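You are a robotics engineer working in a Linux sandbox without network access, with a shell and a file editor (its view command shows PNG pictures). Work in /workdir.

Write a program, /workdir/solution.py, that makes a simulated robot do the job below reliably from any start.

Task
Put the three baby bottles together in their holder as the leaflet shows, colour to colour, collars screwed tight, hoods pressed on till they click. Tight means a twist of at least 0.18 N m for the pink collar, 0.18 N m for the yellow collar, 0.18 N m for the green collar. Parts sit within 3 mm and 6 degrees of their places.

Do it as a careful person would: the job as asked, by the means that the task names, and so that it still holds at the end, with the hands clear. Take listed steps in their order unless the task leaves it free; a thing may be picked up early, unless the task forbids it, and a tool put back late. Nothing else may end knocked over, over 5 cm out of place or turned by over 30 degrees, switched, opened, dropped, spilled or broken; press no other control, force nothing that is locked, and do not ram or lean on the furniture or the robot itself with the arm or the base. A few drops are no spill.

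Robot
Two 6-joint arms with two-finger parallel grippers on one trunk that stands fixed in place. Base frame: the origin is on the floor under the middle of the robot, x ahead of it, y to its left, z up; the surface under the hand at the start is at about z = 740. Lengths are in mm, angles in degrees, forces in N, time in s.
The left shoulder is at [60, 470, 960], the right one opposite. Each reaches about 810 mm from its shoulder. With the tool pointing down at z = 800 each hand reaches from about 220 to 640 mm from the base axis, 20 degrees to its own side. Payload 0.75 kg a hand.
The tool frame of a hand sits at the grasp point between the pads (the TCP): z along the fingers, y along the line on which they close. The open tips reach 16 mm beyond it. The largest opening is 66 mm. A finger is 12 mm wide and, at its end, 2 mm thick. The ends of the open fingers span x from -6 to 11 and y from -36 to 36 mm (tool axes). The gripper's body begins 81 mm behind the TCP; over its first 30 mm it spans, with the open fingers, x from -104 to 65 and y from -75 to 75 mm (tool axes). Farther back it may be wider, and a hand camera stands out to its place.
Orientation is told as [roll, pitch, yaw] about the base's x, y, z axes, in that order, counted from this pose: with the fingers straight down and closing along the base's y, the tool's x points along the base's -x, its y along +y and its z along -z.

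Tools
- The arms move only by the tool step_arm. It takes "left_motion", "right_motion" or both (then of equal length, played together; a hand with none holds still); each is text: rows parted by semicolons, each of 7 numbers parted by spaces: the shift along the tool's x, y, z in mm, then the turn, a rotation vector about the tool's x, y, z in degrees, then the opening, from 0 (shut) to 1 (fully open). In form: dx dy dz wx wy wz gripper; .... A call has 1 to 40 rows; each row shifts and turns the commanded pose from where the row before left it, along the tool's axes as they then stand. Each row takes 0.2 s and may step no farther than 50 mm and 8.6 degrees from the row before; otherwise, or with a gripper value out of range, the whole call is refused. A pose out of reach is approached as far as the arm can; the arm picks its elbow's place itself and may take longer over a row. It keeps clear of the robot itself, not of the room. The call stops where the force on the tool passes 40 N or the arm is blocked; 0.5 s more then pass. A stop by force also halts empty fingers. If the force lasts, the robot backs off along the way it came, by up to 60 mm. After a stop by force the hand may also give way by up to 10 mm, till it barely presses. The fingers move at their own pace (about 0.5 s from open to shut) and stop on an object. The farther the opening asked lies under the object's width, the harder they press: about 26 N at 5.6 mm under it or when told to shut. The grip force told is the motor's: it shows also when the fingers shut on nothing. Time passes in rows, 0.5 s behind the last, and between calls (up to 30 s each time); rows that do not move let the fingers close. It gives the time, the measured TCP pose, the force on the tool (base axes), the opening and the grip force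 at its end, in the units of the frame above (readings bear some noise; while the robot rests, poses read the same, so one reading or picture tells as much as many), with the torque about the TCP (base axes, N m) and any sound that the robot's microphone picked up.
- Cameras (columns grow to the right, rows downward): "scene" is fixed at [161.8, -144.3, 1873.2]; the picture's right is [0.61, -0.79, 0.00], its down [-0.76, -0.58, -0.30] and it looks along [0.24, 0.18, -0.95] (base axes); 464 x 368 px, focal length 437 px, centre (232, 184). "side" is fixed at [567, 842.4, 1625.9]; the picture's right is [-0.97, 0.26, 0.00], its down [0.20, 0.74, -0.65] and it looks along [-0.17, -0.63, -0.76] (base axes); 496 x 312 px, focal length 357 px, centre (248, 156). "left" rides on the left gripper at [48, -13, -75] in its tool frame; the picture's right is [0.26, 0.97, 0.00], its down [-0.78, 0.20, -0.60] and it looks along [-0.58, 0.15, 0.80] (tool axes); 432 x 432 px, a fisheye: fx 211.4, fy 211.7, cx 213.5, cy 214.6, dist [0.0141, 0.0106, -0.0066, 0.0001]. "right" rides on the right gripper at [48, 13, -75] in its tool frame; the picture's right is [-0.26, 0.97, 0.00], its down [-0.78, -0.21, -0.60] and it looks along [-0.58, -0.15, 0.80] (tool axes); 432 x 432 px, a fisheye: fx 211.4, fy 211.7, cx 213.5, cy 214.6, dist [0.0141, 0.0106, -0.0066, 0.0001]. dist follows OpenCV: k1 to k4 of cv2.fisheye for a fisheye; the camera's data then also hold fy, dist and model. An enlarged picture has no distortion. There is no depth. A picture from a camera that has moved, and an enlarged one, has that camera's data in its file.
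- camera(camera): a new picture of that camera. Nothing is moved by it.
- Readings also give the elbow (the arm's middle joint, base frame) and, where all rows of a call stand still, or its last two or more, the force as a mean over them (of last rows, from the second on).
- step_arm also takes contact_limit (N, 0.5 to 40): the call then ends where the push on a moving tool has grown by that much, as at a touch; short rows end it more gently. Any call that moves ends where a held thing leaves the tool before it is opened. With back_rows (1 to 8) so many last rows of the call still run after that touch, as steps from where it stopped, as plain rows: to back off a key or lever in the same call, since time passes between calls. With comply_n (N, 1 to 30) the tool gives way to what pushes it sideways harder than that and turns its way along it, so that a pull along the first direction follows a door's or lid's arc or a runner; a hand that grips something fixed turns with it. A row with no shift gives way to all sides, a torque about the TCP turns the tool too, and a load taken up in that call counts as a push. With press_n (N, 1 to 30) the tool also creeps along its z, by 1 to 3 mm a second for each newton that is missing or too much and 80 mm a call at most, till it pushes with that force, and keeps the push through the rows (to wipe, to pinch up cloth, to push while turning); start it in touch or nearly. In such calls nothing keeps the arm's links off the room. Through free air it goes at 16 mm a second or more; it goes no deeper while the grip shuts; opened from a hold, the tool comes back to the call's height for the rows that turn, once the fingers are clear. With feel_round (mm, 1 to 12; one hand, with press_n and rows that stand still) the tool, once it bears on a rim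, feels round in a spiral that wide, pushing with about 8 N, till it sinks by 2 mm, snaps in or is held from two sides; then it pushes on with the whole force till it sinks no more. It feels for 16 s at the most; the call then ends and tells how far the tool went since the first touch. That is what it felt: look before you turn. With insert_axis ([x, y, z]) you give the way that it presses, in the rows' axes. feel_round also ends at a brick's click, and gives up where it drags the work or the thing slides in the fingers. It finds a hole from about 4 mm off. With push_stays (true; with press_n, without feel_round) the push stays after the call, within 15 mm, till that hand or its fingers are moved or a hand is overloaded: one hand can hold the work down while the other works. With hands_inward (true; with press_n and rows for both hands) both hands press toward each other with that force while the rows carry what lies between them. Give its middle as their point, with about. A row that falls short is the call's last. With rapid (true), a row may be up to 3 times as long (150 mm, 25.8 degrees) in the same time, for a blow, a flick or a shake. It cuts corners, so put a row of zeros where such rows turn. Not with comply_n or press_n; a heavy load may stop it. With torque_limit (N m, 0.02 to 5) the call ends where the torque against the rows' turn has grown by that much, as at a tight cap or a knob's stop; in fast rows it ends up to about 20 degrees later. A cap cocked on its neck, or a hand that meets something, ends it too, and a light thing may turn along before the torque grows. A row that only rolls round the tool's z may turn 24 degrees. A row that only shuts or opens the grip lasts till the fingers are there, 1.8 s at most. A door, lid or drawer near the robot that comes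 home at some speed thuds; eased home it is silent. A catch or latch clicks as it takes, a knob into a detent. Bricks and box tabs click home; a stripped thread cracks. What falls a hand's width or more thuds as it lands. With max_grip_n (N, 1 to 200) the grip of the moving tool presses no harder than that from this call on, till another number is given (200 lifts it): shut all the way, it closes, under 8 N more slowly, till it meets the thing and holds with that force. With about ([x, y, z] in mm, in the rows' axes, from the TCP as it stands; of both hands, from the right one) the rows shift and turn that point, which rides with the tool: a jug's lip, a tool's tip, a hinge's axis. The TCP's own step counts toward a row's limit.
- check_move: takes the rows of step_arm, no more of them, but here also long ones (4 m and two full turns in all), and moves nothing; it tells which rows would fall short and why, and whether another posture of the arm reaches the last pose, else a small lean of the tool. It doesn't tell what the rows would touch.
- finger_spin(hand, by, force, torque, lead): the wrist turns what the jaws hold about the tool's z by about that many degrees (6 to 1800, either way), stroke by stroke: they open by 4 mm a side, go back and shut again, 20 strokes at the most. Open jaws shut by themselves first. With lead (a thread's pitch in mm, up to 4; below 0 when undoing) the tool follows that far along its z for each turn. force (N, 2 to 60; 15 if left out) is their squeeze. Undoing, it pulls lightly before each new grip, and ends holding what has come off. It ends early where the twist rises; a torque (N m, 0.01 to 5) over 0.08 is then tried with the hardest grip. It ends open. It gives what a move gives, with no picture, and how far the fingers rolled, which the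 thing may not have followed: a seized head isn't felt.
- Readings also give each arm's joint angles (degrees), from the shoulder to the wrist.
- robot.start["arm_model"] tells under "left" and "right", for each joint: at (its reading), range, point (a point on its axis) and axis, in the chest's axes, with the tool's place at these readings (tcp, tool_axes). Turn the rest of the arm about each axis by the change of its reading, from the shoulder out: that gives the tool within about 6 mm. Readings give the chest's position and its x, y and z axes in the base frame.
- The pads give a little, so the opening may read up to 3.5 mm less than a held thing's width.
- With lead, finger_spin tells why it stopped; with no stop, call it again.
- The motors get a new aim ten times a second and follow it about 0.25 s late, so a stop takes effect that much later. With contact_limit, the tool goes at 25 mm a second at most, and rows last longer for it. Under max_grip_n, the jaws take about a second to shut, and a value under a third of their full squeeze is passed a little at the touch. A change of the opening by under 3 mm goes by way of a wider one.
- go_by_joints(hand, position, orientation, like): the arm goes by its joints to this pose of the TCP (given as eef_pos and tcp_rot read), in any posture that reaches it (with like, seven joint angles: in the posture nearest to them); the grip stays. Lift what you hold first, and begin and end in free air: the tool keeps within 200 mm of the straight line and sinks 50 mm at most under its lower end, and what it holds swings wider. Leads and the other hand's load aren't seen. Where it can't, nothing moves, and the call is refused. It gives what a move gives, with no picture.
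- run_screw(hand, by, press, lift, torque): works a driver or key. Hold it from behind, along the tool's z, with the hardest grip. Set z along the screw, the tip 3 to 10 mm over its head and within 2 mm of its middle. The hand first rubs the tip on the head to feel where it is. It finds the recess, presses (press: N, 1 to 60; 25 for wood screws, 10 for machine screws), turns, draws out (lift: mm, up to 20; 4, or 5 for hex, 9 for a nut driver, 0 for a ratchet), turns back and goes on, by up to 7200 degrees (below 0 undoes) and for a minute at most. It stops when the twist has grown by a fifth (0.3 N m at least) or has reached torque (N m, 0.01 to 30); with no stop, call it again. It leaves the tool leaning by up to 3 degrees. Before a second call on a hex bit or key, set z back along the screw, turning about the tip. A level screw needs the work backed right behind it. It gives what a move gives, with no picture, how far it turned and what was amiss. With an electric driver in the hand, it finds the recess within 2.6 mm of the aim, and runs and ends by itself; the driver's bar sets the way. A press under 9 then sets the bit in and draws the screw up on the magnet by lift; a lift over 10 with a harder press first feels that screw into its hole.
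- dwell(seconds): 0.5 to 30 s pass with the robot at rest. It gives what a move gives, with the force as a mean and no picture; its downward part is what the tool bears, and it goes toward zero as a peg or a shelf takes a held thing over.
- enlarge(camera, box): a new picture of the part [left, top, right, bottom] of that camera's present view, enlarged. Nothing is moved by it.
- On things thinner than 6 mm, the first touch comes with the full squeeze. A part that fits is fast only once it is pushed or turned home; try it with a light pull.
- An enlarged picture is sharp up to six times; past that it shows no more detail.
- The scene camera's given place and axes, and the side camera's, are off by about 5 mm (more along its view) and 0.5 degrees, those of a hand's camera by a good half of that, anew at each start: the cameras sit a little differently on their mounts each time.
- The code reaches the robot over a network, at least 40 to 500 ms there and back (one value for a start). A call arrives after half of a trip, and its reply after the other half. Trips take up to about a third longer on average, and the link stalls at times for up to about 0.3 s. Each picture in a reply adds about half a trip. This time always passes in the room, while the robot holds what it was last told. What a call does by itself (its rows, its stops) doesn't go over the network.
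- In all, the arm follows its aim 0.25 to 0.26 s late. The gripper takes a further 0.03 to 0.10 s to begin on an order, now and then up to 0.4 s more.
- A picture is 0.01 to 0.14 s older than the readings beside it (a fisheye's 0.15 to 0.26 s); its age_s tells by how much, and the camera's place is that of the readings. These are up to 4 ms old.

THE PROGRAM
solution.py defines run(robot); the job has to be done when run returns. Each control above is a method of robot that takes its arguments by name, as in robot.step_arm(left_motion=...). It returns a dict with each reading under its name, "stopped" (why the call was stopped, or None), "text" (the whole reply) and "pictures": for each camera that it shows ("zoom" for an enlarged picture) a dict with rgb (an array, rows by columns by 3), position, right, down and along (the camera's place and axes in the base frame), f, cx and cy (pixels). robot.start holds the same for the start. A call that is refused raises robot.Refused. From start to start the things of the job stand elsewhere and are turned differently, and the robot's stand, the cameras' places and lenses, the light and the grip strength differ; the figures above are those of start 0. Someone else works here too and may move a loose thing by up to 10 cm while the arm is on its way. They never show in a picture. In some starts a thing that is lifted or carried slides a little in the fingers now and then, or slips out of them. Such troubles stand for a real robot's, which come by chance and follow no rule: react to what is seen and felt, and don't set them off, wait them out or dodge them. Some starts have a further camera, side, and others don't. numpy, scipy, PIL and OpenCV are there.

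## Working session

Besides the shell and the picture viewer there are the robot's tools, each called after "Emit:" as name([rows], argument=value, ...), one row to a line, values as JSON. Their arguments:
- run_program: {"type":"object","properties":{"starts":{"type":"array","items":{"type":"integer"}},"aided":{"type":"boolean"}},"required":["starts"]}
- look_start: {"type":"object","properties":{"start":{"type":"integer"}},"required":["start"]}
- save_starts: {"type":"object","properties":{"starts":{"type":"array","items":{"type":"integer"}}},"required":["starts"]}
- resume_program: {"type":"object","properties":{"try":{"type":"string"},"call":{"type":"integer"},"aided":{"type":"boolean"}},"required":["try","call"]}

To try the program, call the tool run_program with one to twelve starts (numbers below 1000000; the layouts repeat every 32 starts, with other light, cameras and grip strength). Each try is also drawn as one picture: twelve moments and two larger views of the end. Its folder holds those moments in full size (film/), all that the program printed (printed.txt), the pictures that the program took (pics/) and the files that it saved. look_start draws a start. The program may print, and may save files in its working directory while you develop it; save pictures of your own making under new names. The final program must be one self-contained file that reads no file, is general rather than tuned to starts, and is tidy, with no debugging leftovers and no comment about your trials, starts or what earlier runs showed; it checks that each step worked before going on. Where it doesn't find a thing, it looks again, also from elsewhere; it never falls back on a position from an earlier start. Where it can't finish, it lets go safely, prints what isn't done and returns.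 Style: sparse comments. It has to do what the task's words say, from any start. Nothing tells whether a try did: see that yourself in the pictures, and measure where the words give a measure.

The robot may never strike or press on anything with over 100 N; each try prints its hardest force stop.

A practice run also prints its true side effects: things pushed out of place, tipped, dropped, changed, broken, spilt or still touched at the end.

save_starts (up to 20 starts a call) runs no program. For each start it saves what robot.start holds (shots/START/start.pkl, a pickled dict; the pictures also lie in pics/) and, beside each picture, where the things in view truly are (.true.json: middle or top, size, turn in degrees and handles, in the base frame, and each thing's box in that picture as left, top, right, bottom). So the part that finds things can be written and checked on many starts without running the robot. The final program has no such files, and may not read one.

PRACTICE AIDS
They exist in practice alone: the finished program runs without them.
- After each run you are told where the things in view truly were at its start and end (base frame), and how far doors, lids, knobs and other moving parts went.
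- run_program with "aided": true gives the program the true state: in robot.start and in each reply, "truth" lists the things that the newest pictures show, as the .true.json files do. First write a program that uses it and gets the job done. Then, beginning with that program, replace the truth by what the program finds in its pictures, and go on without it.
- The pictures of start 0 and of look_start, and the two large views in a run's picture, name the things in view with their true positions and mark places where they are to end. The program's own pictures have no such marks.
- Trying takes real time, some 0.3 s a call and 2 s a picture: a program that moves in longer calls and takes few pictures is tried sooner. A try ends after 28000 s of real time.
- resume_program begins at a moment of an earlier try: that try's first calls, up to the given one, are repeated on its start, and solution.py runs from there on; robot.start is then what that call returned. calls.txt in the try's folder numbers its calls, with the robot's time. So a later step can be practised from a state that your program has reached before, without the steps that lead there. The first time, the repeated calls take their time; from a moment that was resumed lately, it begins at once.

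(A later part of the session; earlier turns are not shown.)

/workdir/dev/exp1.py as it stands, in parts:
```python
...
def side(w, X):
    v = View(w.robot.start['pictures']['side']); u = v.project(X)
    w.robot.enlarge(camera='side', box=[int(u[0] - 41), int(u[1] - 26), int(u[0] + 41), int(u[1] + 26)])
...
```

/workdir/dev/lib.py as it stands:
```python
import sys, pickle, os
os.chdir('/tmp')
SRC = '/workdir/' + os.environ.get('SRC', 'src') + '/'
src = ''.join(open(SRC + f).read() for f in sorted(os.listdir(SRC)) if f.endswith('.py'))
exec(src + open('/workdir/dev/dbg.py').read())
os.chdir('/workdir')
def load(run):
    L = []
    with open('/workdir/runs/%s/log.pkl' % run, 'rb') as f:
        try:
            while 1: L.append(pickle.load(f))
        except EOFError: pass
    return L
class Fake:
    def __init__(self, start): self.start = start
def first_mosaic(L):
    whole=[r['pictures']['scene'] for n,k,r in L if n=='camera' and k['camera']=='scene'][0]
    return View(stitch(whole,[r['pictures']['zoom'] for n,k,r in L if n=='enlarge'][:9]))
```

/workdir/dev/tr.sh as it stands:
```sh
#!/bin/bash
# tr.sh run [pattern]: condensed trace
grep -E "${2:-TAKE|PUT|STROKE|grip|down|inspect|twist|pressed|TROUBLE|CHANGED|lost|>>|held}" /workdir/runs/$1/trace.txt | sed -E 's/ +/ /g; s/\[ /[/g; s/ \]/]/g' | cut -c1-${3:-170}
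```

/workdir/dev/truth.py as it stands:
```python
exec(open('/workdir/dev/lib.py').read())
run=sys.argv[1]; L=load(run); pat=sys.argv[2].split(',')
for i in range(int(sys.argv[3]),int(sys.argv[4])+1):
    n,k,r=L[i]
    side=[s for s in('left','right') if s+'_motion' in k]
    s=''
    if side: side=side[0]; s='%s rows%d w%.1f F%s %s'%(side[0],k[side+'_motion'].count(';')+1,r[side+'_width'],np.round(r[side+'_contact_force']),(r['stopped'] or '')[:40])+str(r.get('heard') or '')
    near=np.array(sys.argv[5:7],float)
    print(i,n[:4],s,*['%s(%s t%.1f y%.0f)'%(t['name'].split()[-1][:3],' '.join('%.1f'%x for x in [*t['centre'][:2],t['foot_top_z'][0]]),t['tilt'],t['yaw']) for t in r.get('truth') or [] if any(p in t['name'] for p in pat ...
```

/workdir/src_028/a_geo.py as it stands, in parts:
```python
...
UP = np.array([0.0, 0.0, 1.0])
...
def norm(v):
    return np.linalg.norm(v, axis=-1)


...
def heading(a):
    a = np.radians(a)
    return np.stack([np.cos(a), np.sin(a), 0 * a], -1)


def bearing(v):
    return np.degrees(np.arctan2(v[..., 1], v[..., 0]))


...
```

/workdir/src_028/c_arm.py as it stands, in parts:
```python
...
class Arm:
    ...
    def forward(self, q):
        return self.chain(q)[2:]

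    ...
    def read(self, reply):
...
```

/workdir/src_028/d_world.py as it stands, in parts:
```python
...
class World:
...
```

View /tmp/m.png

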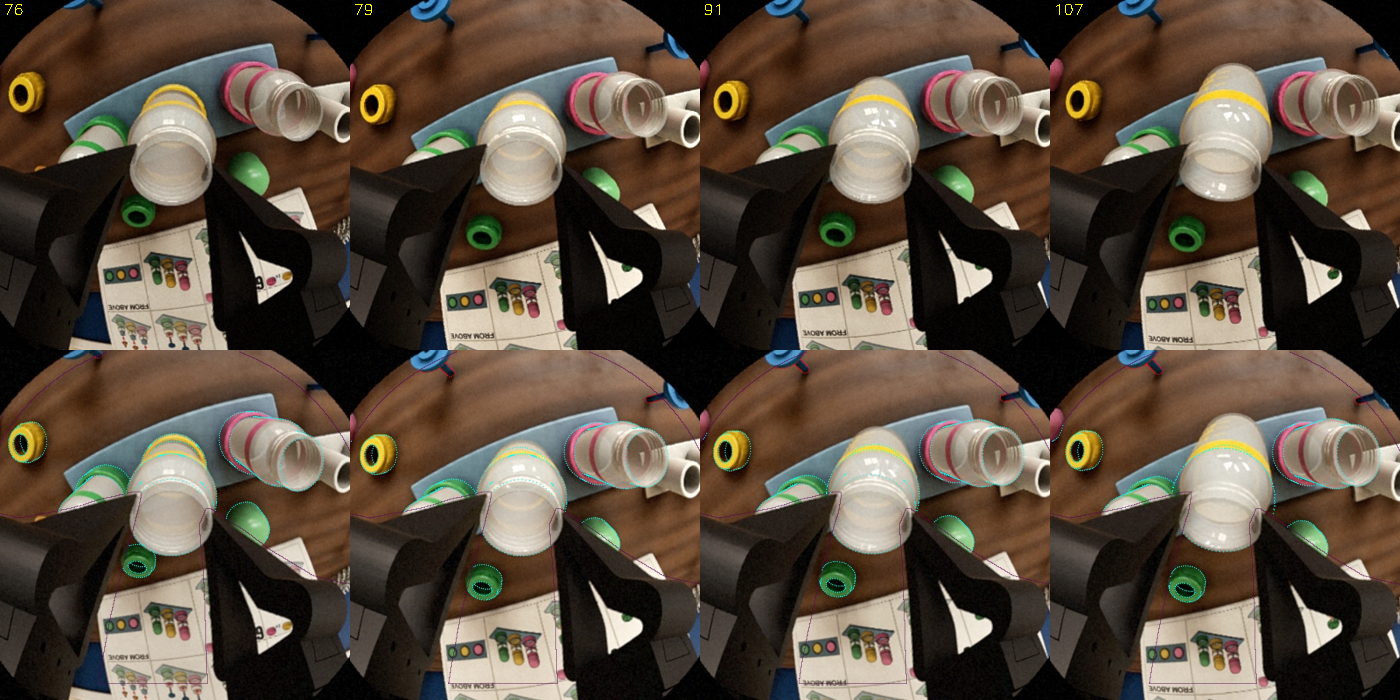

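```bash
cd /workdir && python3 dev/truth.py 028_start78 yellow-b 72 130 400 300 400 | awk 'NF>2' | cut -c1-120
```

```text
72 came  bot(385.0 515.0 740.0 t0.0 y-26)
73 step l rows1 w37.4 F[2. 0. 7.]  bot(385.0 515.0 740.0 t0.0 y-26)
74 step l rows3 w37.4 F[ 0. -1. -5.]  bot(387.0 515.0 756.0 t0.0 y-26)
75 step l rows29 w37.4 F[ 1. -1.  2.]  bot(461.0 168.0 783.0 t0.0 y-75)
76 came  bot(461.0 168.0 783.0 t0.0 y-75)
77 step l rows3 w37.4 F[-8.  5. -1.]  bot(462.0 170.0 775.0 t10.0 y-75)
78 step l rows1 w37.4 F[10. -8. -0.]  bot(461.0 172.0 774.0 t10.0 y-75)
79 came  bot(461.0 172.0 774.0 t10.0 y-75)
80 step l rows5 w37.4 F[ 1. -0.  9.]  bot(461.0 170.0 770.0 t11.0 y-75)
81 step l rows4 w37.4 F[-2.  1. -2.]  bot(462.0 169.0 770.0 t11.0 y-75)
82 step l rows1 w37.4 F[ 5. -4. -4.]  bot(458.0 172.0 773.0 t12.0 y-75)
83 came  bot(458.0 172.0 773.0 t12.0 y-75)
84 step l rows5 w37.4 F[ 3. -1.  9.]  bot(461.0 170.0 769.0 t14.0 y-76)
85 step l rows4 w37.4 F[-4.  3. -2.]  bot(462.0 169.0 769.0 t14.0 y-77)
86 step l rows2 w37.4 F[ 9. -7. -1.]  bot(459.0 172.0 773.0 t15.0 y-77)
87 came  bot(459.0 172.0 773.0 t15.0 y-77)
88 step l rows6 w37.1 F[ 5. -3. 13.]  bot(459.0 171.0 768.0 t17.0 y-78)
89 step l rows4 w37.1 F[-4.  4. -1.]  bot(460.0 170.0 770.0 t17.0 y-79)
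90 step l rows1 w37.1 F[-0.  1. -2.]  bot(457.0 171.0 772.0 t18.0 y-79)
91 came  bot(457.0 171.0 773.0 t18.0 y-79)
92 step l rows1 w37.1 F[-6.  5.  2.]  bot(457.0 169.0 769.0 t18.0 y-79)
93 step l rows5 w37.1 F[ 8. -5. 16.]  bot(460.0 171.0 767.0 t19.0 y-79)
94 step l rows4 w37.1 F[ 1. -2.  1.]  bot(460.0 170.0 767.0 t19.0 y-80)
95 step l rows1 w37.1 F[ 3. -2. -4.]  bot(456.0 174.0 769.0 t20.0 y-80)
96 came  bot(456.0 175.0 769.0 t20.0 y-80)
97 step l rows1 w37.1 F[-7.  6.  3.]  bot(457.0 174.0 768.0 t22.0 y-81)
98 step l rows1 w37.1 F[-7.  4.  2.]  bot(455.0 174.0 768.0 t23.0 y-81)
99 step l rows5 w37.1 F[ 7. -6. 15.]  bot(456.0 173.0 767.0 t24.0 y-81)
100 step l rows4 w37.1 F[ 6. -4.  1.]  bot(456.0 173.0 767.0 t24.0 y-81)
101 step l rows1 w37.1 F[10. -7. -1.]  bot(452.0 176.0 768.0 t24.0 y-82)
102 came  bot(452.0 176.0 768.0 t25.0 y-82)
103 step l rows1 w37.1 F[10. -6.  0.]  bot(452.0 175.0 768.0 t24.0 y-82)
104 step l rows5 w37.1 F[ 7. -4. 15.]  bot(455.0 174.0 767.0 t27.0 y-83)
105 step l rows4 w37.1 F[-4.  2. -1.]  bot(455.0 174.0 767.0 t27.0 y-83)
106 step l rows1 w37.1 F[-7.  5. -0.]  bot(453.0 175.0 768.0 t28.0 y-84)
107 came  bot(453.0 175.0 768.0 t28.0 y-84)
108 step l rows9 w37.1 F[ 8. -6. -1.]  bot(452.0 175.0 829.0 t29.0 y-84)
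109 step l rows39 w37.1 F[1. 2. 2.] 
120 step l rows40 w37.1 F[-4.  3.  1.]  bot(275.0 245.0 811.0 t40.0 y-101)
121 step l rows7 w37.1 F[0. 1. 1.]  bot(276.0 243.0 735.0 t40.0 y-102)
122 came  bot(276.0 243.0 735.0 t40.0 y-102)
123 step l rows2 w37.1 F[1. 2. 8.]  bot(275.0 243.0 731.0 t40.0 y-102)
124 step l rows5 w37.1 F[ 6. -4. 15.]  bot(276.0 241.0 730.0 t44.0 y-104)
125 step l rows4 w37.1 F[ 3. -3.  3.]  bot(276.0 241.0 730.0 t45.0 y-105)
126 step l rows1 w57.7 F[ 4. -3. -0.]  bot(281.0 234.0 729.0 t90.0 y-128)
127 step l rows5 w57.7 F[ 0.  0. -4.]  bot(280.0 233.0 730.0 t90.0 y-128)
128 step l rows8 w65.9 F[ 4. -4. -2.]  bot(280.0 233.0 730.0 t90.0 y-128)
129 came  bot(280.0 233.0 730.0 t90.0 y-128)
130 step l rows1 w65.9 F[ 4. -4. -2.]  bot(280.0 233.0 730.0 t90.0 y-128)
```

```bash
cd /workdir && python3 dev/truth.py 028_start72 holder 220 768 500 100 400 | awk '/hol\(/{k=$(NF-4) $(NF-3) $NF; if(k!=p) print; p=k}' | cut -c1-120 | head -50; dev/tr.sh 028_start72 | awk -F'[][]' '$2>=225 && $2<=402' | cut -c1-150
```

```text
220 step l rows3 w66.0 F[ 1. -1.  4.]  hol(503.0 88.0 740.0 t0.0 y-88)
282 step r rows4 w52.7 F[ 8. 12.  6.]  hol(503.0 87.0 740.0 t0.0 y-88)
295 step r rows14 w44.2 F[-2. -1.  2.] stopped in row 10 (right hand): the torq hol(536.0 69.0 740.0 t4.0 y-106)
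296 step r rows1 w66.0 F[2. 1. 0.]  hol(538.0 68.0 740.0 t0.0 y-106)
365 step r rows6 w45.2 F[ 1.  1. 25.]  hol(537.0 68.0 740.0 t0.0 y-106)
371 step r rows26 w44.5 F[-6. -5. -2.] stopped in row 4 (right hand): the torqu hol(536.0 68.0 740.0 t0.0 y-106)
589 step l rows23 w51.3 F[-4. -0. 15.]  hol(535.0 68.0 740.0 t0.0 y-106)
611 step l rows6 w45.6 F[ 7. -5. 12.]  hol(535.0 69.0 740.0 t0.0 y-106)
[225] PUT green collar [506.9 -6. 851.] tilt 24 way 312 cost 2.3
[227] held 0.67 0.73 [1.3 -1.2 -0.] [-0.4 -0.1 0.] [0.4 -0.5 -0.5] [-0.6 0.1 -0.]
[229] held 0.74 0.74 [-0.6 0.8 0.8] [0.8 -0.2 -0.] [0. 0. 0.] [-0. 0. 0.]
[233] down [-0.1 0.4 -0.8] [-4.9 5.6 8.4] 
[237] inspect green collar 0.90 [-0.6 0.6 0.1] 0.2 0.90 tea(507 0 864 y-92 t0) tub(506 1 800 y-82 t0) bot(506 1 752 y72 t0) col(506 1 851 y65 t0)
[237] STROKE green collar [506.7 -5.6 851.1] right tilt 36 way -264 span 102
[246] collar grip 52.7 [0.2 0.9 0.5] tea(505 1 864 y-92 t0) tub(506 1 800 y-82 t0) bot(506 1 752 y72 t0) col(506 1 851 y64 t0)
[248] twist 102 turned 102 F [-1.1 -3.8 14.8] T [34. -3. 14.] [0.1 -2.5 -1.7] None
[250] STROKE green collar [507. -5.7 849.4] right tilt 36 way -264 span 102
[256] collar grip 51.3 [0.1 -1.1 1.4] tea(506 -1 864 y-96 t0) tub(506 -1 800 y-86 t0) bot(506 -1 752 y68 t0) col(506 -1 850 y-38 t0)
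[258] twist 102 turned 102 F [-2.2 -3.9 14.5] T [34. 3. 12.] [-3.4 1. -0.7] None
[260] STROKE green collar [507.3 -7.6 848.3] right tilt 36 way -264 span 102
[263] collar grip 52.7 [0.1 0.9 0.7] tea(506 -1 864 y-99 t0) tub(507 -1 800 y-88 t0) bot(507 -1 752 y66 t0) col(507 -1 849 y-140 t0)
[265] twist 102 turned 103 F [-0.1 -2. 14.1] T [51. -11. 20.] [-1.9 -1. -1.] None
[267] STROKE green collar [507.6 -7.6 847.2] right tilt 36 way -264 span 102
[271] collar grip 52.0 [1.5 1. 0.4] tea(510 0 864 y-101 t1) tub(509 0 800 y-91 t1) bot(508 0 752 y64 t1) col(508 0 847 y117 t1)
[273] twist 102 turned 103 F [-1. -3.3 14.1] T [53. -4. 15.] [-4. -0.6 -0.8] None
[275] STROKE green collar [507.8 -7.4 846.1] right tilt 36 way -264 span 102
[279] collar grip 52.7 [0.2 -0.1 0.3] tea(508 0 864 y-103 t0) tub(508 0 800 y-93 t0) bot(507 0 752 y62 t0) col(507 0 846 y10 t0)
[281] twist 102 turned 102 F [-0.9 -2.6 14.1] T [44. -9. 17.] [-2.8 -0.5 -2.] None
[283] STROKE green collar [508.1 -7. 845.] right tilt 30 way -276 span 70
[287] collar grip 44.9 [0.5 -0.8 -0.6] tea(507 -2 864 y-104 t0) tub(507 -2 800 y-94 t0) bot(507 -1 752 y61 t0) col(507 -1 845 y-91 t0)
[288] pressed 10.0 [3.3 2.8 14.7] 44.9
[289] pressed 20.0 [7. 6.7 23.4] 44.9
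[290] pressed 23.64 [1.1 1.6 27.] 44.9
[291] >> step_arm stopped in row 21 (right hand): the torque grew by the amount asked; the commanded pose is now the measured one
[291] twist 70.0 turned 48 F [4.5 5.2 1.5] T [-28. 17. 1.] [-6.5 -1.5 -1.1] stopped in row 21 (right hand): the torque grew by the amoun
[292] pressed 10.0 [6.4 7.9 12.1] 44.5
[293] pressed 20.0 [8.4 10. 21.3] 44.5
[294] pressed 25.375999999999998 [7.6 8.9 27.9] 44.5
[295] >> step_arm stopped in row 10 (right hand): the torque grew by the amount asked; the commanded pose is now the measured one
[295] twist 25 turned 20 F [-1.7 -1.2 1.5] T [-5. 10. -13.] [-2.5 -6.6 0.6] stopped in row 10 (right hand): the torque grew by the amoun
[298] inspect green collar 0.04 [3.2 -5.1 0.8] 1.1 0.04 tea(513 -16 864 y-124 t0) tub(514 -16 800 y-114 t0) bot(513 -16 752 y41 t0) col(513 -16 845 y-
[302] inspect green collar 0.50 [7.7 -11.4 0.9] 1.8 0.14 tea(513 -16 864 y-124 t0) tub(514 -16 800 y-114 t0) bot(513 -16 752 y41 t0) col(513 -16 845 y
[306] inspect green collar 0.53 [8. -11.9 0.5] 1.6 0.10 tea(513 -16 864 y-124 t0) tub(514 -16 800 y-114 t0) bot(513 -16 752 y41 t0) col(513 -16 845 y-
[306] STROKE green collar [513.7 -22. 845.5] right tilt 24 way -306 span 12
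[317] collar grip 52.7 [-0.8 -1. -0.2] tea(513 -16 864 y-124 t0) tub(513 -16 800 y-114 t0) bot(513 -16 752 y41 t0) col(513 -16 845 y-152 t0)
[326] inspect green collar 0.76 [5.1 -5.9 3.] 5.3 0.25 tea(514 -16 864 y-125 t0) tub(514 -16 800 y-115 t0) bot(514 -16 752 y40 t0) col(514 -16 845 y-1
[330] inspect green collar 0.60 [6.7 -7.6 0.5] 2.0 0.14 tea(514 -16 864 y-125 t0) tub(514 -16 800 y-115 t0) bot(514 -16 752 y40 t0) col(514 -16 845 y-
[332] inspect green collar 0.67 [6.8 -7.7 0.2] 2.4 0.12 tea(514 -16 864 y-125 t0) tub(514 -16 800 y-115 t0) bot(514 -16 752 y40 t0) col(514 -16 845 y-
[332] STROKE green collar [514. -22. 845.2] right tilt 24 way -306 span 12
[339] collar grip 52.7 [-0.3 0. -0.6] tea(513 -16 864 y-125 t0) tub(514 -16 800 y-115 t0) bot(514 -16 752 y40 t0) col(514 -16 845 y-153 t0)
[348] inspect green collar 0.76 [2.9 -2.7 1.9] 6.0 0.70 tea(513 -16 864 y-124 t0) tub(514 -16 800 y-114 t0) bot(514 -16 752 y41 t0) col(514 -16 845 y-
[352] inspect green collar 0.81 [0.5 -0.6 0.1] 0.2 0.82 tea(513 -16 864 y-124 t0) tub(514 -16 800 y-114 t0) bot(514 -16 752 y41 t0) col(514 -16 845 y-
[352] STROKE green collar [509.8 -11. 844.9] right tilt 30 way -276 span 70
[362] collar grip 45.2 [0.9 0.1 -0.4] tea(514 -16 864 y-124 t0) tub(514 -16 800 y-114 t0) bot(514 -16 752 y41 t0) col(514 -16 845 y-152 t0)
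[363] pressed 10.0 [3.1 2. 15.9] 45.2
[364] pressed 19.672 [8.3 7. 25.7] 45.2
[365] pressed 21.535999999999998 [1.6 1.9 24.1] 45.2
[366] pressed 24.648 [3.4 4.2 27.1] 45.2
[367] >> step_arm stopped in row 8 (right hand): the torque grew by the amount asked; the commanded pose is now the measured one
[367] twist 70.0 turned 13 F [-4.1 -3.8 -0.2] T [-1. -8. -3.] [-1.3 -2.9 -1.1] stopped in row 8 (right hand): the torque grew by the amount
[368] pressed 10.0 [2.9 2.5 10.1] 44.5
[369] pressed 20.0 [7.4 5.7 22.4] 44.5
[370] pressed 24.52 [6.7 4.6 26.5] 44.5
[371] >> step_arm stopped in row 4 (right hand): the torque grew by the amount asked; the commanded pose is now the measured one
[371] twist 57.33939881985029 turned 2 F [-6.3 -4.7 -1.8] T [-5. -22. -14.] [-1.3 -1.6 -0.1] stopped in row 4 (right hand): the torque grew by the amo
[374] inspect green collar 0.82 [0.7 1.4 -2.1] 0.8 0.82 tea(512 -17 864 y-124 t0) tub(512 -17 800 y-113 t0) bot(512 -17 752 y42 t0) col(512 -17 845 y-
[374] TAKE yellow collar [489.1 -226.2 739.6] 0 right tilt 0 way 24 cost 0.0
[381] grip 52.4 [-0.3 0.2 -1.1] col(490 -220 740 y3 t0)
[382] PUT yellow collar [290. -20. 740.] tilt 0 way 60 cost 0.0
[384] held 0.72 0.72 [-0.2 0.1 0.6] [0.2 -0.1 0.] [0. 0. 0.] [-0. 0. -0.]
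[387] down [-0.6 -1. 0.4] [1.2 1.8 13.3] 
[390] TAKE yellow collar [289.4 -20.8 740.] 0 left tilt 12 way 300 cost 0.3
[399] grip 52.4 [-1.2 -0.2 -0.9] col(290 -15 740 y39 t0)
[400] PUT yellow collar [504.2 80.4 851.] tilt 12 way 324 cost 1.0
[402] held 0.65 0.65 [0.1 0.2 -0.9] [-0.1 -0.1 -0.] [0. 0. 0.] [-0. 0. -0.]
[402] TROUBLE the teat isn't where it was
```

```bash
cd /workdir && cat > dev/tight.py <<'EOF'
exec(open('/workdir/dev/lib.py').read())
import re,glob
for run in sys.argv[1:]:
    L=load(run); st=None; out=[]
    def tr(i,name,near):
        for j in range(i,i-12,-1):
            for t in L[j][2].get('truth') or []:
                if name in t['name'] and norm(np.array(t['centre'][:2])-near)<(140 if name=='holder' else 30): return t
    for l in open('runs/%s/trace.txt'%run):
        m=re.match(r'\[(\d+)\] +(.*)',l)
        if not m: continue
        n,l=int(m[1]),m[2]; v=[float(x) for x in re.findall(r'-?\d+\.?\d*',l)]
        if l.startswith('STROKE'): st=v; side='left' if 'left' in l else 'right'; pressed=None; first=True
        if l.startswith('pressed'): pressed=v
        if l.startswith('twist') and pressed:
            rad=heading(bearing(np.array(st[:3])-[60,470 if side=='left' else -470,0])); M=np.array([rad,np.cross(UP,rad),UP]); xy=np.array(st[:2])
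            d=lambda a,b:(b['yaw']-a['yaw']+180)%360-180 if a and b else 99
            h0,h1,b0,b1,c0,c1=[tr(i,k,xy) for k in('holder','feeding','collar') for i in(n-1,n)]
            if first: out.append('\n  %d %s%d q3=%d'%(n,side[0],st[3],L[n][2][side+'_joint angles'][3]))
            f=M@pressed[1:4]; s=M@v[8:11]; first=False
            out.append('|F%d,%d,%d %d°%s d%.0f,%.0f c%d b%d h%d t%d/%d'%(*f,v[1],'T' if 'torque' in l else 'F' if 'stopped' in l else '-',*s[:2],-d(c0,c1),-d(b0,b1),-d(h0,h1),b1['tilt'],h1['tilt'] if h1 else -1))
    print(run[4:],*out)
EOF
export OMP_NUM_THREADS=1 OPENBLAS_NUM_THREADS=1; python3 dev/tight.py $(ls runs | grep -E '^028') > /tmp/a.txt & python3 dev/tight.py $(ls runs | grep -E '^027') > /tmp/b.txt; wait; cat /tmp/a.txt /tmp/b.txt
```

```text
start101 
  342 l0 q3=78 |F5,0,27 18°T d1,0 c17 b1 h0 t0/0 |F4,0,26 10°T d-1,-0 c10 b9 h0 t0/0 
  441 l24 q3=57 |F10,0,28 20°T d-2,-0 c21 b4 h0 t4/0 |F9,-1,27 2°T d-2,-1 c2 b0 h0 t11/0 
  525 l12 q3=69 |F11,0,30 14°T d-0,-1 c14 b1 h0 t0/0 |F5,0,26 3°T d-0,-0 c2 b3 h0 t2/0
start65 
  255 l0 q3=72 |F6,0,36 10°T d-0,-0 c10 b1 h0 t0/0 |F3,0,26 5°T d-1,-1 c5 b5 h0 t0/0 
  368 l18 q3=62 |F12,0,28 16°T d-0,0 c15 b1 h1 t1/0 |F3,0,27 17°T d-2,3 c17 b15 h0 t7/0 
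  446 l6 q3=64 |F8,0,26 14°T d1,0 c14 b1 h0 t0/0 |F10,0,26 2°T d0,0 c2 b0 h0 t0/0
start67 
  279 l0 q3=67 |F6,0,27 21°T d1,0 c20 b2 h0 t0/0 |F7,0,29 2°T d-0,0 c2 b2 h0 t0/0 
  333 l0 q3=80 |F6,0,30 16°T d-1,0 c16 b1 h0 t1/0 |F6,0,31 52°- d-1,1 c52 b50 h0 t0/0 
  349 l0 q3=81 |F4,0,32 2°T d-0,-0 c2 b2 h0 t0/0 |F5,0,31 9°T d-0,-0 c9 b8 h0 t0/0 
  423 l0 q3=89 |F8,0,26 17°T d-1,0 c17 b3 h0 t0/0 |F3,0,27 1°T d-0,-0 c1 b1 h0 t0/0
start68 
  275 l12 q3=60 |F8,0,26 22°T d1,-1 c22 b10 h0 t0/0 |F14,0,29 5°T d0,0 c6 b5 h0 t3/0 
  355 l0 q3=65 |F0,0,29 27°T d0,-1 c27 b2 h0 t0/0 |F10,0,29 8°T d-0,-0 c8 b7 h0 t0/0 
  432 l0 q3=84 |F2,0,29 14°T d0,-1 c14 b1 h0 t0/0 |F8,0,30 1°T d0,-0 c1 b2 h0 t0/0
start71 
  325 l18 q3=58 |F17,-1,28 15°T d0,1 c15 b4 h0 t1/0 |F7,0,28 5°T d-2,-0 c5 b4 h0 t7/0 
  408 l18 q3=59 |F6,0,29 19°T d0,0 c19 b6 h0 t3/0 |F7,0,27 12°T d-3,1 c12 b11 h0 t8/0 
  508 l18 q3=55 |F14,0,29 31°T d-2,-1 c30 b4 h0 t3/0 |F8,0,29 1°T d-1,-0 c1 b0 h0 t11/2
start72 
  291 r30 q3=57 |F1,0,27 48°T d-6,4 c45 b3 h0 t6/0 |F11,0,27 20°T d-6,-3 c18 b17 h18 t13/4 
  367 r30 q3=54 |F5,0,27 13°T d-3,-1 c7 b4 h0 t3/0 |F7,-1,26 2°T d-2,-0 c1 b1 h0 t9/0 
  504 l18 q3=42 |F-2,0,27 6°F d0,-1 c6 b2 h0 t2/0 
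  514 l18 q3=41 |F-1,0,25 7°T d0,-1 c6 b5 h0 t4/0 |F5,0,24 2°T d-0,-1 c2 b1 h0 t8/0 
  610 l18 q3=62 |F9,0,29 29°T d-1,1 c28 b15 h0 t3/0 |F11,0,29 1°T d-1,-0 c1 b1 h0 t8/0
start73 
  344 l18 q3=64 |F9,0,29 20°T d0,1 c21 b3 h0 t1/0 |F2,0,28 4°T d-2,0 c5 b3 h0 t9/0 
  399 l0 q3=67 |F6,0,27 16°T d-1,-1 c16 b4 h0 t0/0 |F9,0,33 2°T d0,0 c2 b0 h0 t0/0 
  454 l0 q3=88 |F7,0,32 17°T d-0,-1 c17 b3 h0 t0/0 |F5,0,28 3°T d0,-0 c3 b2 h0 t0/0
start74 
  267 l0 q3=68 |F11,0,29 15°T d0,-1 c14 b2 h0 t0/0 |F4,0,28 2°T d0,-1 c2 b1 h0 t0/0 
  341 l0 q3=80 |F5,0,27 62°T d0,-3 c62 b47 h0 t0/0 |F2,0,28 3°T d-0,-0 c3 b3 h0 t0/0 
  413 l12 q3=68 |F12,0,28 15°T d0,-1 c16 b2 h0 t1/0 |F15,0,29 2°T d-1,0 c2 b1 h0 t2/0
start75 
  275 l12 q3=63 |F6,0,27 15°T d0,-1 c14 b4 h0 t0/0 |F7,0,27 5°T d0,-0 c5 b4 h0 t2/0 
  349 l0 q3=86 |F5,0,29 19°T d-0,0 c19 b1 h0 t0/0 |F5,0,28 3°T d-0,-0 c3 b2 h0 t0/0 
  425 l0 q3=69 |F9,0,27 16°T d0,-0 c16 b1 h0 t0/0 |F5,0,28 1°T d0,0 c0 b1 h0 t0/0
start76 
  297 l18 q3=57 |F12,0,30 9°T d-0,0 c10 b2 h0 t3/0 |F14,-1,27 5°T d-2,1 c4 b4 h0 t7/0 
  402 l18 q3=66 |F-10,1,27 19°T d-1,-1 c19 b1 h0 t0/0 |F-1,0,27 18°T d-1,-0 c17 b15 h0 t0/0 
  462 l6 q3=62 |F5,0,27 12°T d-0,0 c11 b2 h0 t0/0 |F15,0,32 2°T d0,0 c2 b1 h0 t0/0
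start78 
  424 l0 q3=89 |F-1,0,27 2°F d0,0 c2 b0 h0 t0/0 
  436 l0 q3=89 |F4,0,25 12°T d-1,0 c11 b1 h0 t1/0 |F2,0,25 2°T d0,0 c2 b2 h0 t0/0 
  497 l0 q3=75 |F6,0,29 14°T d0,0 c14 b1 h0 t0/0 |F4,0,26 54°- d-0,0 c54 b52 h0 t0/0 
  514 l0 q3=74 |F2,0,30 4°T d-1,0 c4 b4 h0 t0/0 |F2,0,29 2°T d-0,0 c2 b2 h0 t0/0 
  573 l12 q3=69 |F6,0,27 20°T d-1,-1 c19 b5 h0 t2/0 |F4,0,28 5°T d-1,-0 c5 b4 h0 t4/0
start79 
  249 l6 q3=63 |F10,0,30 19°T d-0,-0 c18 b2 h0 t1/0 |F9,0,28 3°T d-0,-0 c2 b2 h0 t1/0 
  319 l0 q3=79 |F4,0,26 68°- d-1,-0 c67 b33 h0 t0/0 
  330 l0 q3=79 |F4,0,28 4°T d0,-0 c3 b3 h0 t0/0 |F2,0,28 3°T d0,-0 c3 b3 h0 t0/0 
  428 l18 q3=55 |F6,0,27 41°T d-3,0 c40 b3 h0 t3/0 |F7,0,27 3°T d-3,1 c3 b2 h0 t9/0
start36 
  259 l12 q3=57 |F5,0,29 11°T d1,-1 c12 b1 h0 t0/0 |F5,0,28 6°T d0,-1 c6 b5 h0 t3/0 
  333 l0 q3=67 |F10,0,29 31°T d0,-1 c31 b4 h0 t0/0 |F7,0,27 2°T d0,-0 c3 b2 h0 t0/0 
  411 l0 q3=83 |F3,0,30 13°T d0,-0 c13 b1 h0 t0/0 |F8,0,32 5°T d-0,-1 c5 b4 h0 t0/0
start43 
  258 l12 q3=63 |F12,0,30 18°T d0,-1 c17 b3 h0 t1/0 |F7,0,27 6°T d-0,-1 c6 b5 h0 t2/0 
  335 l0 q3=86 |F6,0,29 19°T d-0,-1 c19 b4 h0 t0/0 |F6,0,28 8°T d-1,-0 c8 b8 h0 t0/0 
  408 l0 q3=70 |F8,0,26 69°- d-1,-2 c68 b52 h0 t0/0 
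  417 l0 q3=70 |F4,0,29 2°T d0,-0 c1 b2 h0 t0/0 |F1,0,29 2°T d-0,0 c2 b2 h0 t0/0
start44 
  314 l6 q3=70 |F9,0,30 29°T d-1,-1 c29 b3 h0 t1/0 |F1,0,29 1°T d-1,-0 c1 b0 h0 t1/0 
  374 l6 q3=62 |F9,0,28 12°T d-0,-0 c12 b2 h0 t1/0 |F6,0,26 1°T d0,0 c1 b0 h0 t1/0 
  447 l18 q3=59 |F8,0,29 14°T d-1,0 c14 b2 h0 t3/0 |F5,0,28 2°T d-3,0 c2 b2 h0 t7/0
start45 
  287 l0 q3=97 |F4,0,28 4°F d0,0 c4 b0 h0 t0/0 
  299 l0 q3=97 |F6,0,24 12°T d0,-0 c13 b1 h0 t1/0 |F6,0,27 1°T d-0,0 c1 b1 h0 t0/0 
  372 l6 q3=66 |F13,0,28 16°T d-0,0 c16 b2 h0 t0/0 |F9,0,27 1°T d-1,0 c1 b1 h0 t1/0 
  428 l0 q3=81 |F6,0,30 13°T d-0,0 c13 b0 h0 t0/0 |F4,0,26 4°T d-0,-1 c4 b2 h0 t0/0
start46 
  325 l0 q3=89 |F4,0,26 21°T d0,-2 c21 b5 h0 t0/0 |F5,0,28 1°T d0,0 c1 b2 h0 t0/0 
  379 l0 q3=76 |F1,0,28 13°T d-0,-0 c13 b1 h0 t0/0 |F0,0,27 1°T d0,0 c1 b0 h0 t0/0 
  432 l6 q3=60 |F5,0,26 17°T d1,-1 c17 b3 h0 t0/0 |F6,0,27 1°T d0,0 c1 b1 h0 t0/0
start64 
  267 l0 q3=84 |F6,0,30 11°T d0,0 c11 b1 h0 t0/0 |F7,0,30 4°T d0,-1 c4 b1 h0 t0/0 
  326 l0 q3=121 |F7,0,32 16°T d-0,-0 c16 b1 h0 t0/0 |F4,0,28 3°T d0,-0 c3 b2 h0 t0/0 
  380 l0 q3=104 |F3,0,32 17°T d-0,-0 c17 b2 h0 t0/0 |F6,0,28 6°T d-1,-1 c5 b5 h0 t0/0
start66 
  325 l0 q3=83 |F2,0,28 32°T d-1,-1 c31 b14 h0 t1/0 |F7,0,29 5°T d0,-1 c4 b3 h0 t0/0 
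  400 l0 q3=106 |F2,0,36 15°T d-0,-0 c14 b1 h0 t0/0 |F5,0,30 23°T d-1,1 c23 b21 h0 t0/0 
  460 l6 q3=62 |F6,0,29 18°T d-0,-0 c18 b1 h0 t0/0 |F5,0,28 3°T d-0,-0 c3 b2 h0 t2/0
start69 
  311 l0 q3=78 |F8,0,31 12°T d0,-0 c13 b0 h0 t0/0 |F5,0,27 5°T d-1,-1 c6 b4 h0 t0/0 
  401 l24 q3=56 |F3,0,26 15°T d-1,-0 c15 b2 h0 t2/0 |F0,0,26 6°T d-2,-0 c4 b2 h0 t10/0 
  475 l12 q3=69 |F11,0,27 16°T d1,-1 c16 b2 h0 t1/0 |F7,0,27 18°T d-2,1 c17 b16 h0 t5/0
start70 
  319 l12 q3=57 |F6,0,27 22°T d1,-0 c22 b4 h0 t0/0 |F9,0,27 6°T d-1,-1 c6 b5 h0 t3/0 
  395 l0 q3=67 |F1,0,26 14°T d0,-0 c14 b1 h0 t0/0 |F8,0,29 4°T d-0,-0 c3 b3 h0 t0/0 
  468 l0 q3=86 |F6,0,27 20°T d-0,-1 c20 b6 h0 t0/0 |F5,0,27 4°T d-0,-1 c4 b3 h0 t0/0
start74 
  963 l0 q3=67 |F1,0,28 14°T d0,0 c14 b1 h0 t0/0 |F0,0,28 3°T d0,-0 c2 b2 h0 t0/0 
  1036 l0 q3=81 |F8,0,34 16°T d-0,-1 c16 b4 h0 t0/0 |F5,0,29 1°T d0,-1 c2 b1 h0 t0/0 
  1097 l12 q3=68 |F8,0,26 16°T d-1,-1 c16 b2 h0 t1/0 |F7,0,27 2°T d0,0 c2 b1 h0 t2/0
start76 
  310 l18 q3=66 |F-2,0,26 16°T d0,0 c16 b1 h0 t1/0 |F-6,0,26 1°T d-1,0 c1 b0 h0 t1/0 
  368 l6 q3=60 |F15,0,29 11°T d1,0 c11 b2 h0 t0/0 |F4,0,26 3°T d0,0 c3 b3 h0 t0/0 
  1041 l18 q3=61 |F14,0,29 26°T d-3,1 c27 b2 h0 t2/0 |F0,0,28 7°T d-3,2 c7 b4 h0 t9/0
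start77 
  289 l0 q3=96 |F6,0,26 47°T d-1,0 c47 b31 h0 t0/0 |F0,0,26 2°T d-0,-0 c2 b2 h0 t0/0 
  362 l6 q3=65 |F9,0,26 20°T d-0,0 c20 b5 h0 t0/0 |F9,0,29 1°T d0,1 c1 b-1 h0 t1/0 
  417 l0 q3=81 |F5,0,27 18°T d-0,0 c18 b0 h0 t0/0 |F3,0,27 4°T d-1,-1 c4 b3 h0 t0/0
```

```bash
cd /workdir && python3 dev/truth.py 028_start101 collar,feeding 436 449 520 50 40 | cut -c1-170;  python3 dev/truth.py 028_start72 collar,feeding 286 297 510 0 40 | cut -c1-170; dev/tr.sh 028_start101 | awk -F'[][]' '$2>=430 && $2<=449' | cut -c1-120
```

```text
436 step l rows1 w66.0 F[-3.  3.  1.]  bot(522.0 50.0 752.0 t0.0 y3) col(522.0 50.0 845.0 t0.0 y-49)
437 step l rows1 w44.2 F[-3.  4.  2.]  bot(522.0 50.0 752.0 t0.0 y3) col(522.0 49.0 845.0 t0.0 y-49)
438 step l rows6 w44.2 F[ 2. -2. 15.]  bot(521.0 50.0 752.0 t1.0 y3) col(521.0 50.0 845.0 t1.0 y-48)
439 step l rows6 w44.3 F[ 6. -6. 26.]  bot(521.0 51.0 751.0 t2.0 y3) col(519.0 52.0 844.0 t2.0 y-49)
440 step l rows6 w44.3 F[ 4. -3. 29.]  bot(520.0 51.0 751.0 t3.0 y3) col(517.0 51.0 844.0 t3.0 y-48)
441 step l rows32 w44.3 F[-3.  2.  0.] stopped in row 11 (left hand): the torqu bot(519.0 51.0 751.0 t4.0 y-1) col(516.0 53.0 844.0 t4.0 y-69)
442 step l rows6 w44.3 F[ 8. -8. 12.]  bot(519.0 51.0 751.0 t5.0 y-1) col(515.0 54.0 843.0 t5.0 y-69)
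443 step l rows6 w44.3 F[ 8. -9. 21.]  bot(518.0 52.0 750.0 t7.0 y-1) col(512.0 55.0 842.0 t7.0 y-69)
444 step l rows6 w44.3 F[ 6. -8. 28.]  bot(516.0 52.0 750.0 t10.0 y-1) col(508.0 56.0 841.0 t10.0 y-69)
445 step l rows23 w44.3 F[ 1.  1. -0.] stopped in row 3 (left hand): the torque bot(516.0 52.0 750.0 t11.0 y-1) col(507.0 57.0 841.0 t11.0 y-71)
446 step l rows1 w66.0 F[ 4. -3.  1.]  bot(522.0 50.0 752.0 t0.0 y-1) col(522.0 50.0 845.0 t0.0 y-70)
447 step l rows6 w66.0 F[ 0. -2. -4.]  bot(522.0 50.0 752.0 t0.0 y-1) col(522.0 50.0 845.0 t0.0 y-70)
448 came  bot(522.0 50.0 752.0 t0.0 y-1) col(522.0 50.0 845.0 t0.0 y-70)
449 step l rows40 w66.0 F[-0.  3.  2.]  bot(522.0 50.0 752.0 t0.0 y-1) col(522.0 50.0 845.0 t0.0 y-70)
286 step r rows1 w66.0 F[-11.  -9.  -0.]  bot(506.0 -1.0 752.0 t0.0 y60) col(506.0 -1.0 845.0 t0.0 y-91)
287 step r rows1 w44.9 F[-7. -6.  0.]  bot(507.0 -1.0 752.0 t0.0 y61) col(507.0 -1.0 845.0 t0.0 y-91)
288 step r rows6 w44.9 F[ 3.  3. 14.]  bot(506.0 -2.0 752.0 t0.0 y61) col(506.0 -2.0 845.0 t0.0 y-90)
289 step r rows6 w44.9 F[ 8.  6. 25.]  bot(505.0 -2.0 752.0 t1.0 y63) col(505.0 -3.0 845.0 t1.0 y-88)
290 step r rows6 w44.9 F[ 3.  2. 28.]  bot(505.0 -3.0 751.0 t3.0 y63) col(504.0 -5.0 844.0 t3.0 y-87)
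291 step r rows32 w44.5 F[4. 5. 2.] stopped in row 21 (right hand): the torq bot(504.0 -4.0 751.0 t6.0 y60) col(500.0 -7.0 844.0 t6.0 y-132)
292 step r rows6 w44.5 F[ 7.  9. 12.]  bot(503.0 -4.0 751.0 t7.0 y61) col(499.0 -8.0 844.0 t7.0 y-132)
293 step r rows6 w44.5 F[ 9. 10. 22.]  bot(502.0 -5.0 750.0 t9.0 y62) col(496.0 -10.0 843.0 t9.0 y-131)
294 step r rows6 w44.5 F[ 6.  7. 27.]  bot(500.0 -6.0 750.0 t11.0 y62) col(492.0 -12.0 843.0 t11.0 y-131)
295 step r rows14 w44.2 F[-2. -1.  2.] stopped in row 10 (right hand): the torq bot(503.0 -18.0 751.0 t13.0 y45) col(491.0 -21.0 842.0 t13.0 y-149)
296 step r rows1 w66.0 F[2. 1. 0.]  bot(514.0 -16.0 752.0 t1.0 y41) col(514.0 -16.0 845.0 t1.0 y-152)
297 step r rows6 w66.0 F[ 1.  1. -3.]  bot(513.0 -16.0 752.0 t0.0 y41) col(513.0 -16.0 845.0 t0.0 y-152)
[431] STROKE green collar [520.5 52.2 845.1] left tilt 24 way -6 span 70
[437] collar grip 44.2 [-1.3 0.1 -0.2] tub(521 49 800 y78 t0) tea(521 49 864 y82 t0) bot(522 50 752 y3 t0) col(522 49 84
[438] pressed 10.0 [2.8 -2.8 15.] 44.2
[439] pressed 20.0 [3.8 -3.7 24.3] 44.3
[440] pressed 22.991999999999997 [7.4 -7.9 28.7] 44.3
[441] >> step_arm stopped in row 11 (left hand): the torque grew by the amount asked; the commanded pose is now the meas
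[441] twist 70.0 turned 20 F [-2.6 2.2 0.1] T [-23. 2. -4.] [-1.6 1. -0.1] stopped in row 11 (left hand): the torque gre
[442] pressed 10.0 [8.1 -8.2 11.1] 44.3
[443] pressed 20.0 [8.1 -7.8 22.] 44.3
[444] pressed 24.8 [6.5 -7.3 27.2] 44.3
[445] >> step_arm stopped in row 3 (left hand): the torque grew by the amount asked; the commanded pose is now the measu
[445] twist 49.617883774948865 turned 2 F [0.6 0.9 -0.3] T [-7. 13. -5.] [-2. 0.5 -0.3] stopped in row 3 (left hand): th
[448] inspect green collar 0.80 [0.4 0.3 -0.1] 0.6 0.82 tub(522 50 800 y73 t0) tea(522 49 864 y77 t0) bot(522 50 752 y-1
[448] TAKE yellow collar [473. -119.2 739.9] 0 right tilt 0 way 36 cost 0.1
```

```bash
cd /workdir && cat > dev/drift.py <<'EOF'
exec(open('/workdir/dev/lib.py').read())
import re,glob
rows=[]
for run in sys.argv[1:]:
    L=load(run); w=World(Fake(L[0][2]))
    def col(i,near):
        for j in range(i,i-12,-1):
            for t in L[j][2].get('truth') or []:
                if 'collar' in t['name'] and norm(np.array(t['centre'][:2])-near)<30: return np.r_[t['centre'][:2],t['foot_top_z'][0]]
    for l in open('runs/%s/trace.txt'%run):
        m=re.match(r'\[(\d+)\] +(.*)',l)
        if not m: continue
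        n,l=int(m[1]),m[2]; v=[float(x) for x in re.findall(r'-?\d+\.?\d*',l)]
        if l.startswith('STROKE'): st=v; arm=w.arms['right' in l]; xy=np.array(st[:2]); rad=heading(bearing(np.array(st[:3])-arm.shoulder)); M=np.array([rad,np.cross(UP,rad),UP])
        def tip(i):
            arm.read(L[i][2]); p,R=arm.forward(arm.q); return p+R@[3,0,15]
        if l.startswith('collar grip'): p0,c0,q0=tip(n),col(n,xy),arm.q; k=0; cum=0
        if l.startswith('pressed'):
            cum+=v[0]; rows.append([st[3],k,v[0],cum,*(M@(tip(n)-p0)),*(M@(col(n,xy)-c0)),*(M@v[1:4]),*(arm.q-q0)[[1,2,4]]]); k+=1
        if l.startswith('twist'): k=10+k*0; 
R=np.array(rows); np.set_printoptions(precision=1,suppress=True,linewidth=200)
print('tilt k push cum | read r t z | true r t z | F r t z | dq2 dq3 dq5')
for lo,hi in((0,1),(1,13),(13,20),(20,70)):
    for k in (0,1,2,10,11,12):
        s=(R[:,0]>=lo)&(R[:,0]<hi)&(R[:,1]==k)
        if s.any(): print(s.sum(),R[s].mean(0),'sd',R[s].std(0)[[4,7]])
EOF
export OMP_NUM_THREADS=1 OPENBLAS_NUM_THREADS=1; python3 dev/drift.py $(ls runs | grep -E '^02[78]')
```

```text
tilt k push cum | read r t z | true r t z | F r t z | dq2 dq3 dq5
42 [ 0.   0.  10.  10.  -0.6  0.2 -0.8 -0.7 -0.2 -0.   2.5  0.1 16.6 -0.   0.2 -0.1] sd [0.4 0.5]
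42 [ 0.   1.  19.  29.  -1.   0.2 -1.8 -1.  -0.1 -0.1  4.5  0.  25.2 -0.   0.4 -0.3] sd [0.7 0.7]
30 [ 0.   2.  22.2 51.3 -1.4  0.3 -2.8 -1.3 -0.  -0.1  4.5  0.  28.8 -0.   0.6 -0.5] sd [0.8 0.7]
38 [ 0.  10.  10.  58.8 -1.6  0.4 -2.6 -1.3 -0.1 -0.1  1.7 -0.  10.9 -0.1  0.7 -0.7] sd [0.8 0.7]
38 [ 0.  11.  20.  78.8 -1.6  0.4 -2.8 -1.4 -0.1 -0.1  3.1  0.  21.3 -0.1  0.8 -0.8] sd [0.7 0.7]
38 [  0.   12.   25.4 104.2  -1.7   0.5  -2.9  -1.5  -0.1  -0.1   4.5   0.   27.9  -0.2   0.9  -0.9] sd [0.7 0.8]
20 [ 9.   0.  10.  10.  -0.7  0.  -0.7 -0.8  0.1 -0.2  2.1  0.1 14.8 -0.   0.2 -0. ] sd [0.5 0.5]
20 [ 9.   1.  19.7 29.7 -1.4  0.2 -1.3 -1.4  0.1 -0.3  6.2  0.  24.1 -0.1  0.4 -0.1] sd [0.7 0.7]
18 [ 9.   2.  23.  52.7 -2.   0.2 -1.9 -1.8  0.1 -0.4  8.6 -0.  28.  -0.1  0.6 -0.2] sd [0.8 0.8]
20 [ 9.  10.  10.  62.9 -2.2 -0.4 -2.4 -1.7 -0.1 -0.3  1.1  0.1 10.  -1.1  2.4 -2.3] sd [1. 1.]
20 [ 9.  11.  20.  82.9 -2.7 -0.3 -2.4 -2.4 -0.3 -0.5  4.6  0.2 20.2 -1.1  2.3 -2.1] sd [1.4 1.3]
20 [  9.   12.   26.2 109.1  -3.5  -0.3  -2.4  -3.3  -0.2  -0.8   6.6   0.1  27.   -1.1   2.3  -1.9] sd [1.9 1.6]
14 [18.   0.  10.  10.  -0.9  0.4 -0.9 -0.9  0.2 -0.3  1.4  0.1 14.7  0.   0.1  0.2] sd [0.5 0.5]
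14 [18.   1.  19.9 29.9 -2.8  0.4 -2.1 -2.3  0.3 -0.3  5.2 -0.  23.5  0.   0.3  0.5] sd [1.6 1.1]
13 [18.   2.  23.7 53.7 -4.  -0.4 -2.4 -3.4 -0.4 -0.6  6.8  0.1 27.8  0.1  0.3  0.8] sd [2.  1.6]
13 [18.  10.  10.  67.6 -5.3 -0.5 -2.3 -4.6 -0.2 -1.   2.9 -0.1 10.7 -3.2  6.1 -5.3] sd [2.7 2.3]
13 [18.  11.  20.  87.6 -7.6 -0.8 -2.2 -6.4 -0.7 -1.1  5.3 -0.5 21.2 -3.3  6.2 -4.8] sd [3.7 3. ]
13 [ 18.   12.   25.4 113.  -10.5  -1.7  -2.3  -9.2  -1.5  -1.8   4.5  -0.3  27.5  -3.3   6.1  -3.8] sd [5.  4.3]
4 [27.   0.  10.  10.  -1.  -0.  -0.1 -0.9 -0.1  0.   4.  -0.3 15.1 -0.1  0.2  0.1] sd [0.6 0.6]
4 [27.   1.  19.9 29.9 -3.3  0.1 -0.3 -2.7 -0.1 -0.2  7.7 -0.4 24.3 -0.2  0.4  0.7] sd [0.9 1. ]
4 [27.   2.  22.9 52.8 -5.  -0.7 -0.2 -3.9 -0.9 -0.8  4.7  0.1 26.5 -0.2  0.3  1.3] sd [1.3 1.1]
4 [27.  10.  10.  68.9 -9.5 -2.4 -0.6 -8.  -1.4 -1.5  6.4 -0.1 10.7 -6.  11.  -9. ] sd [1.7 1.8]
4 [ 27.   11.   20.   88.9 -12.6  -3.2  -0.3 -10.9  -2.4  -2.2   8.5  -0.1  21.4  -6.1  11.   -8. ] sd [2.3 2.2]
4 [ 27.   12.   25.3 114.2 -16.6  -4.6   0.1 -14.4  -3.7  -3.    7.6  -0.4  27.   -6.2  10.9  -6.7] sd [2.5 2.5]
```

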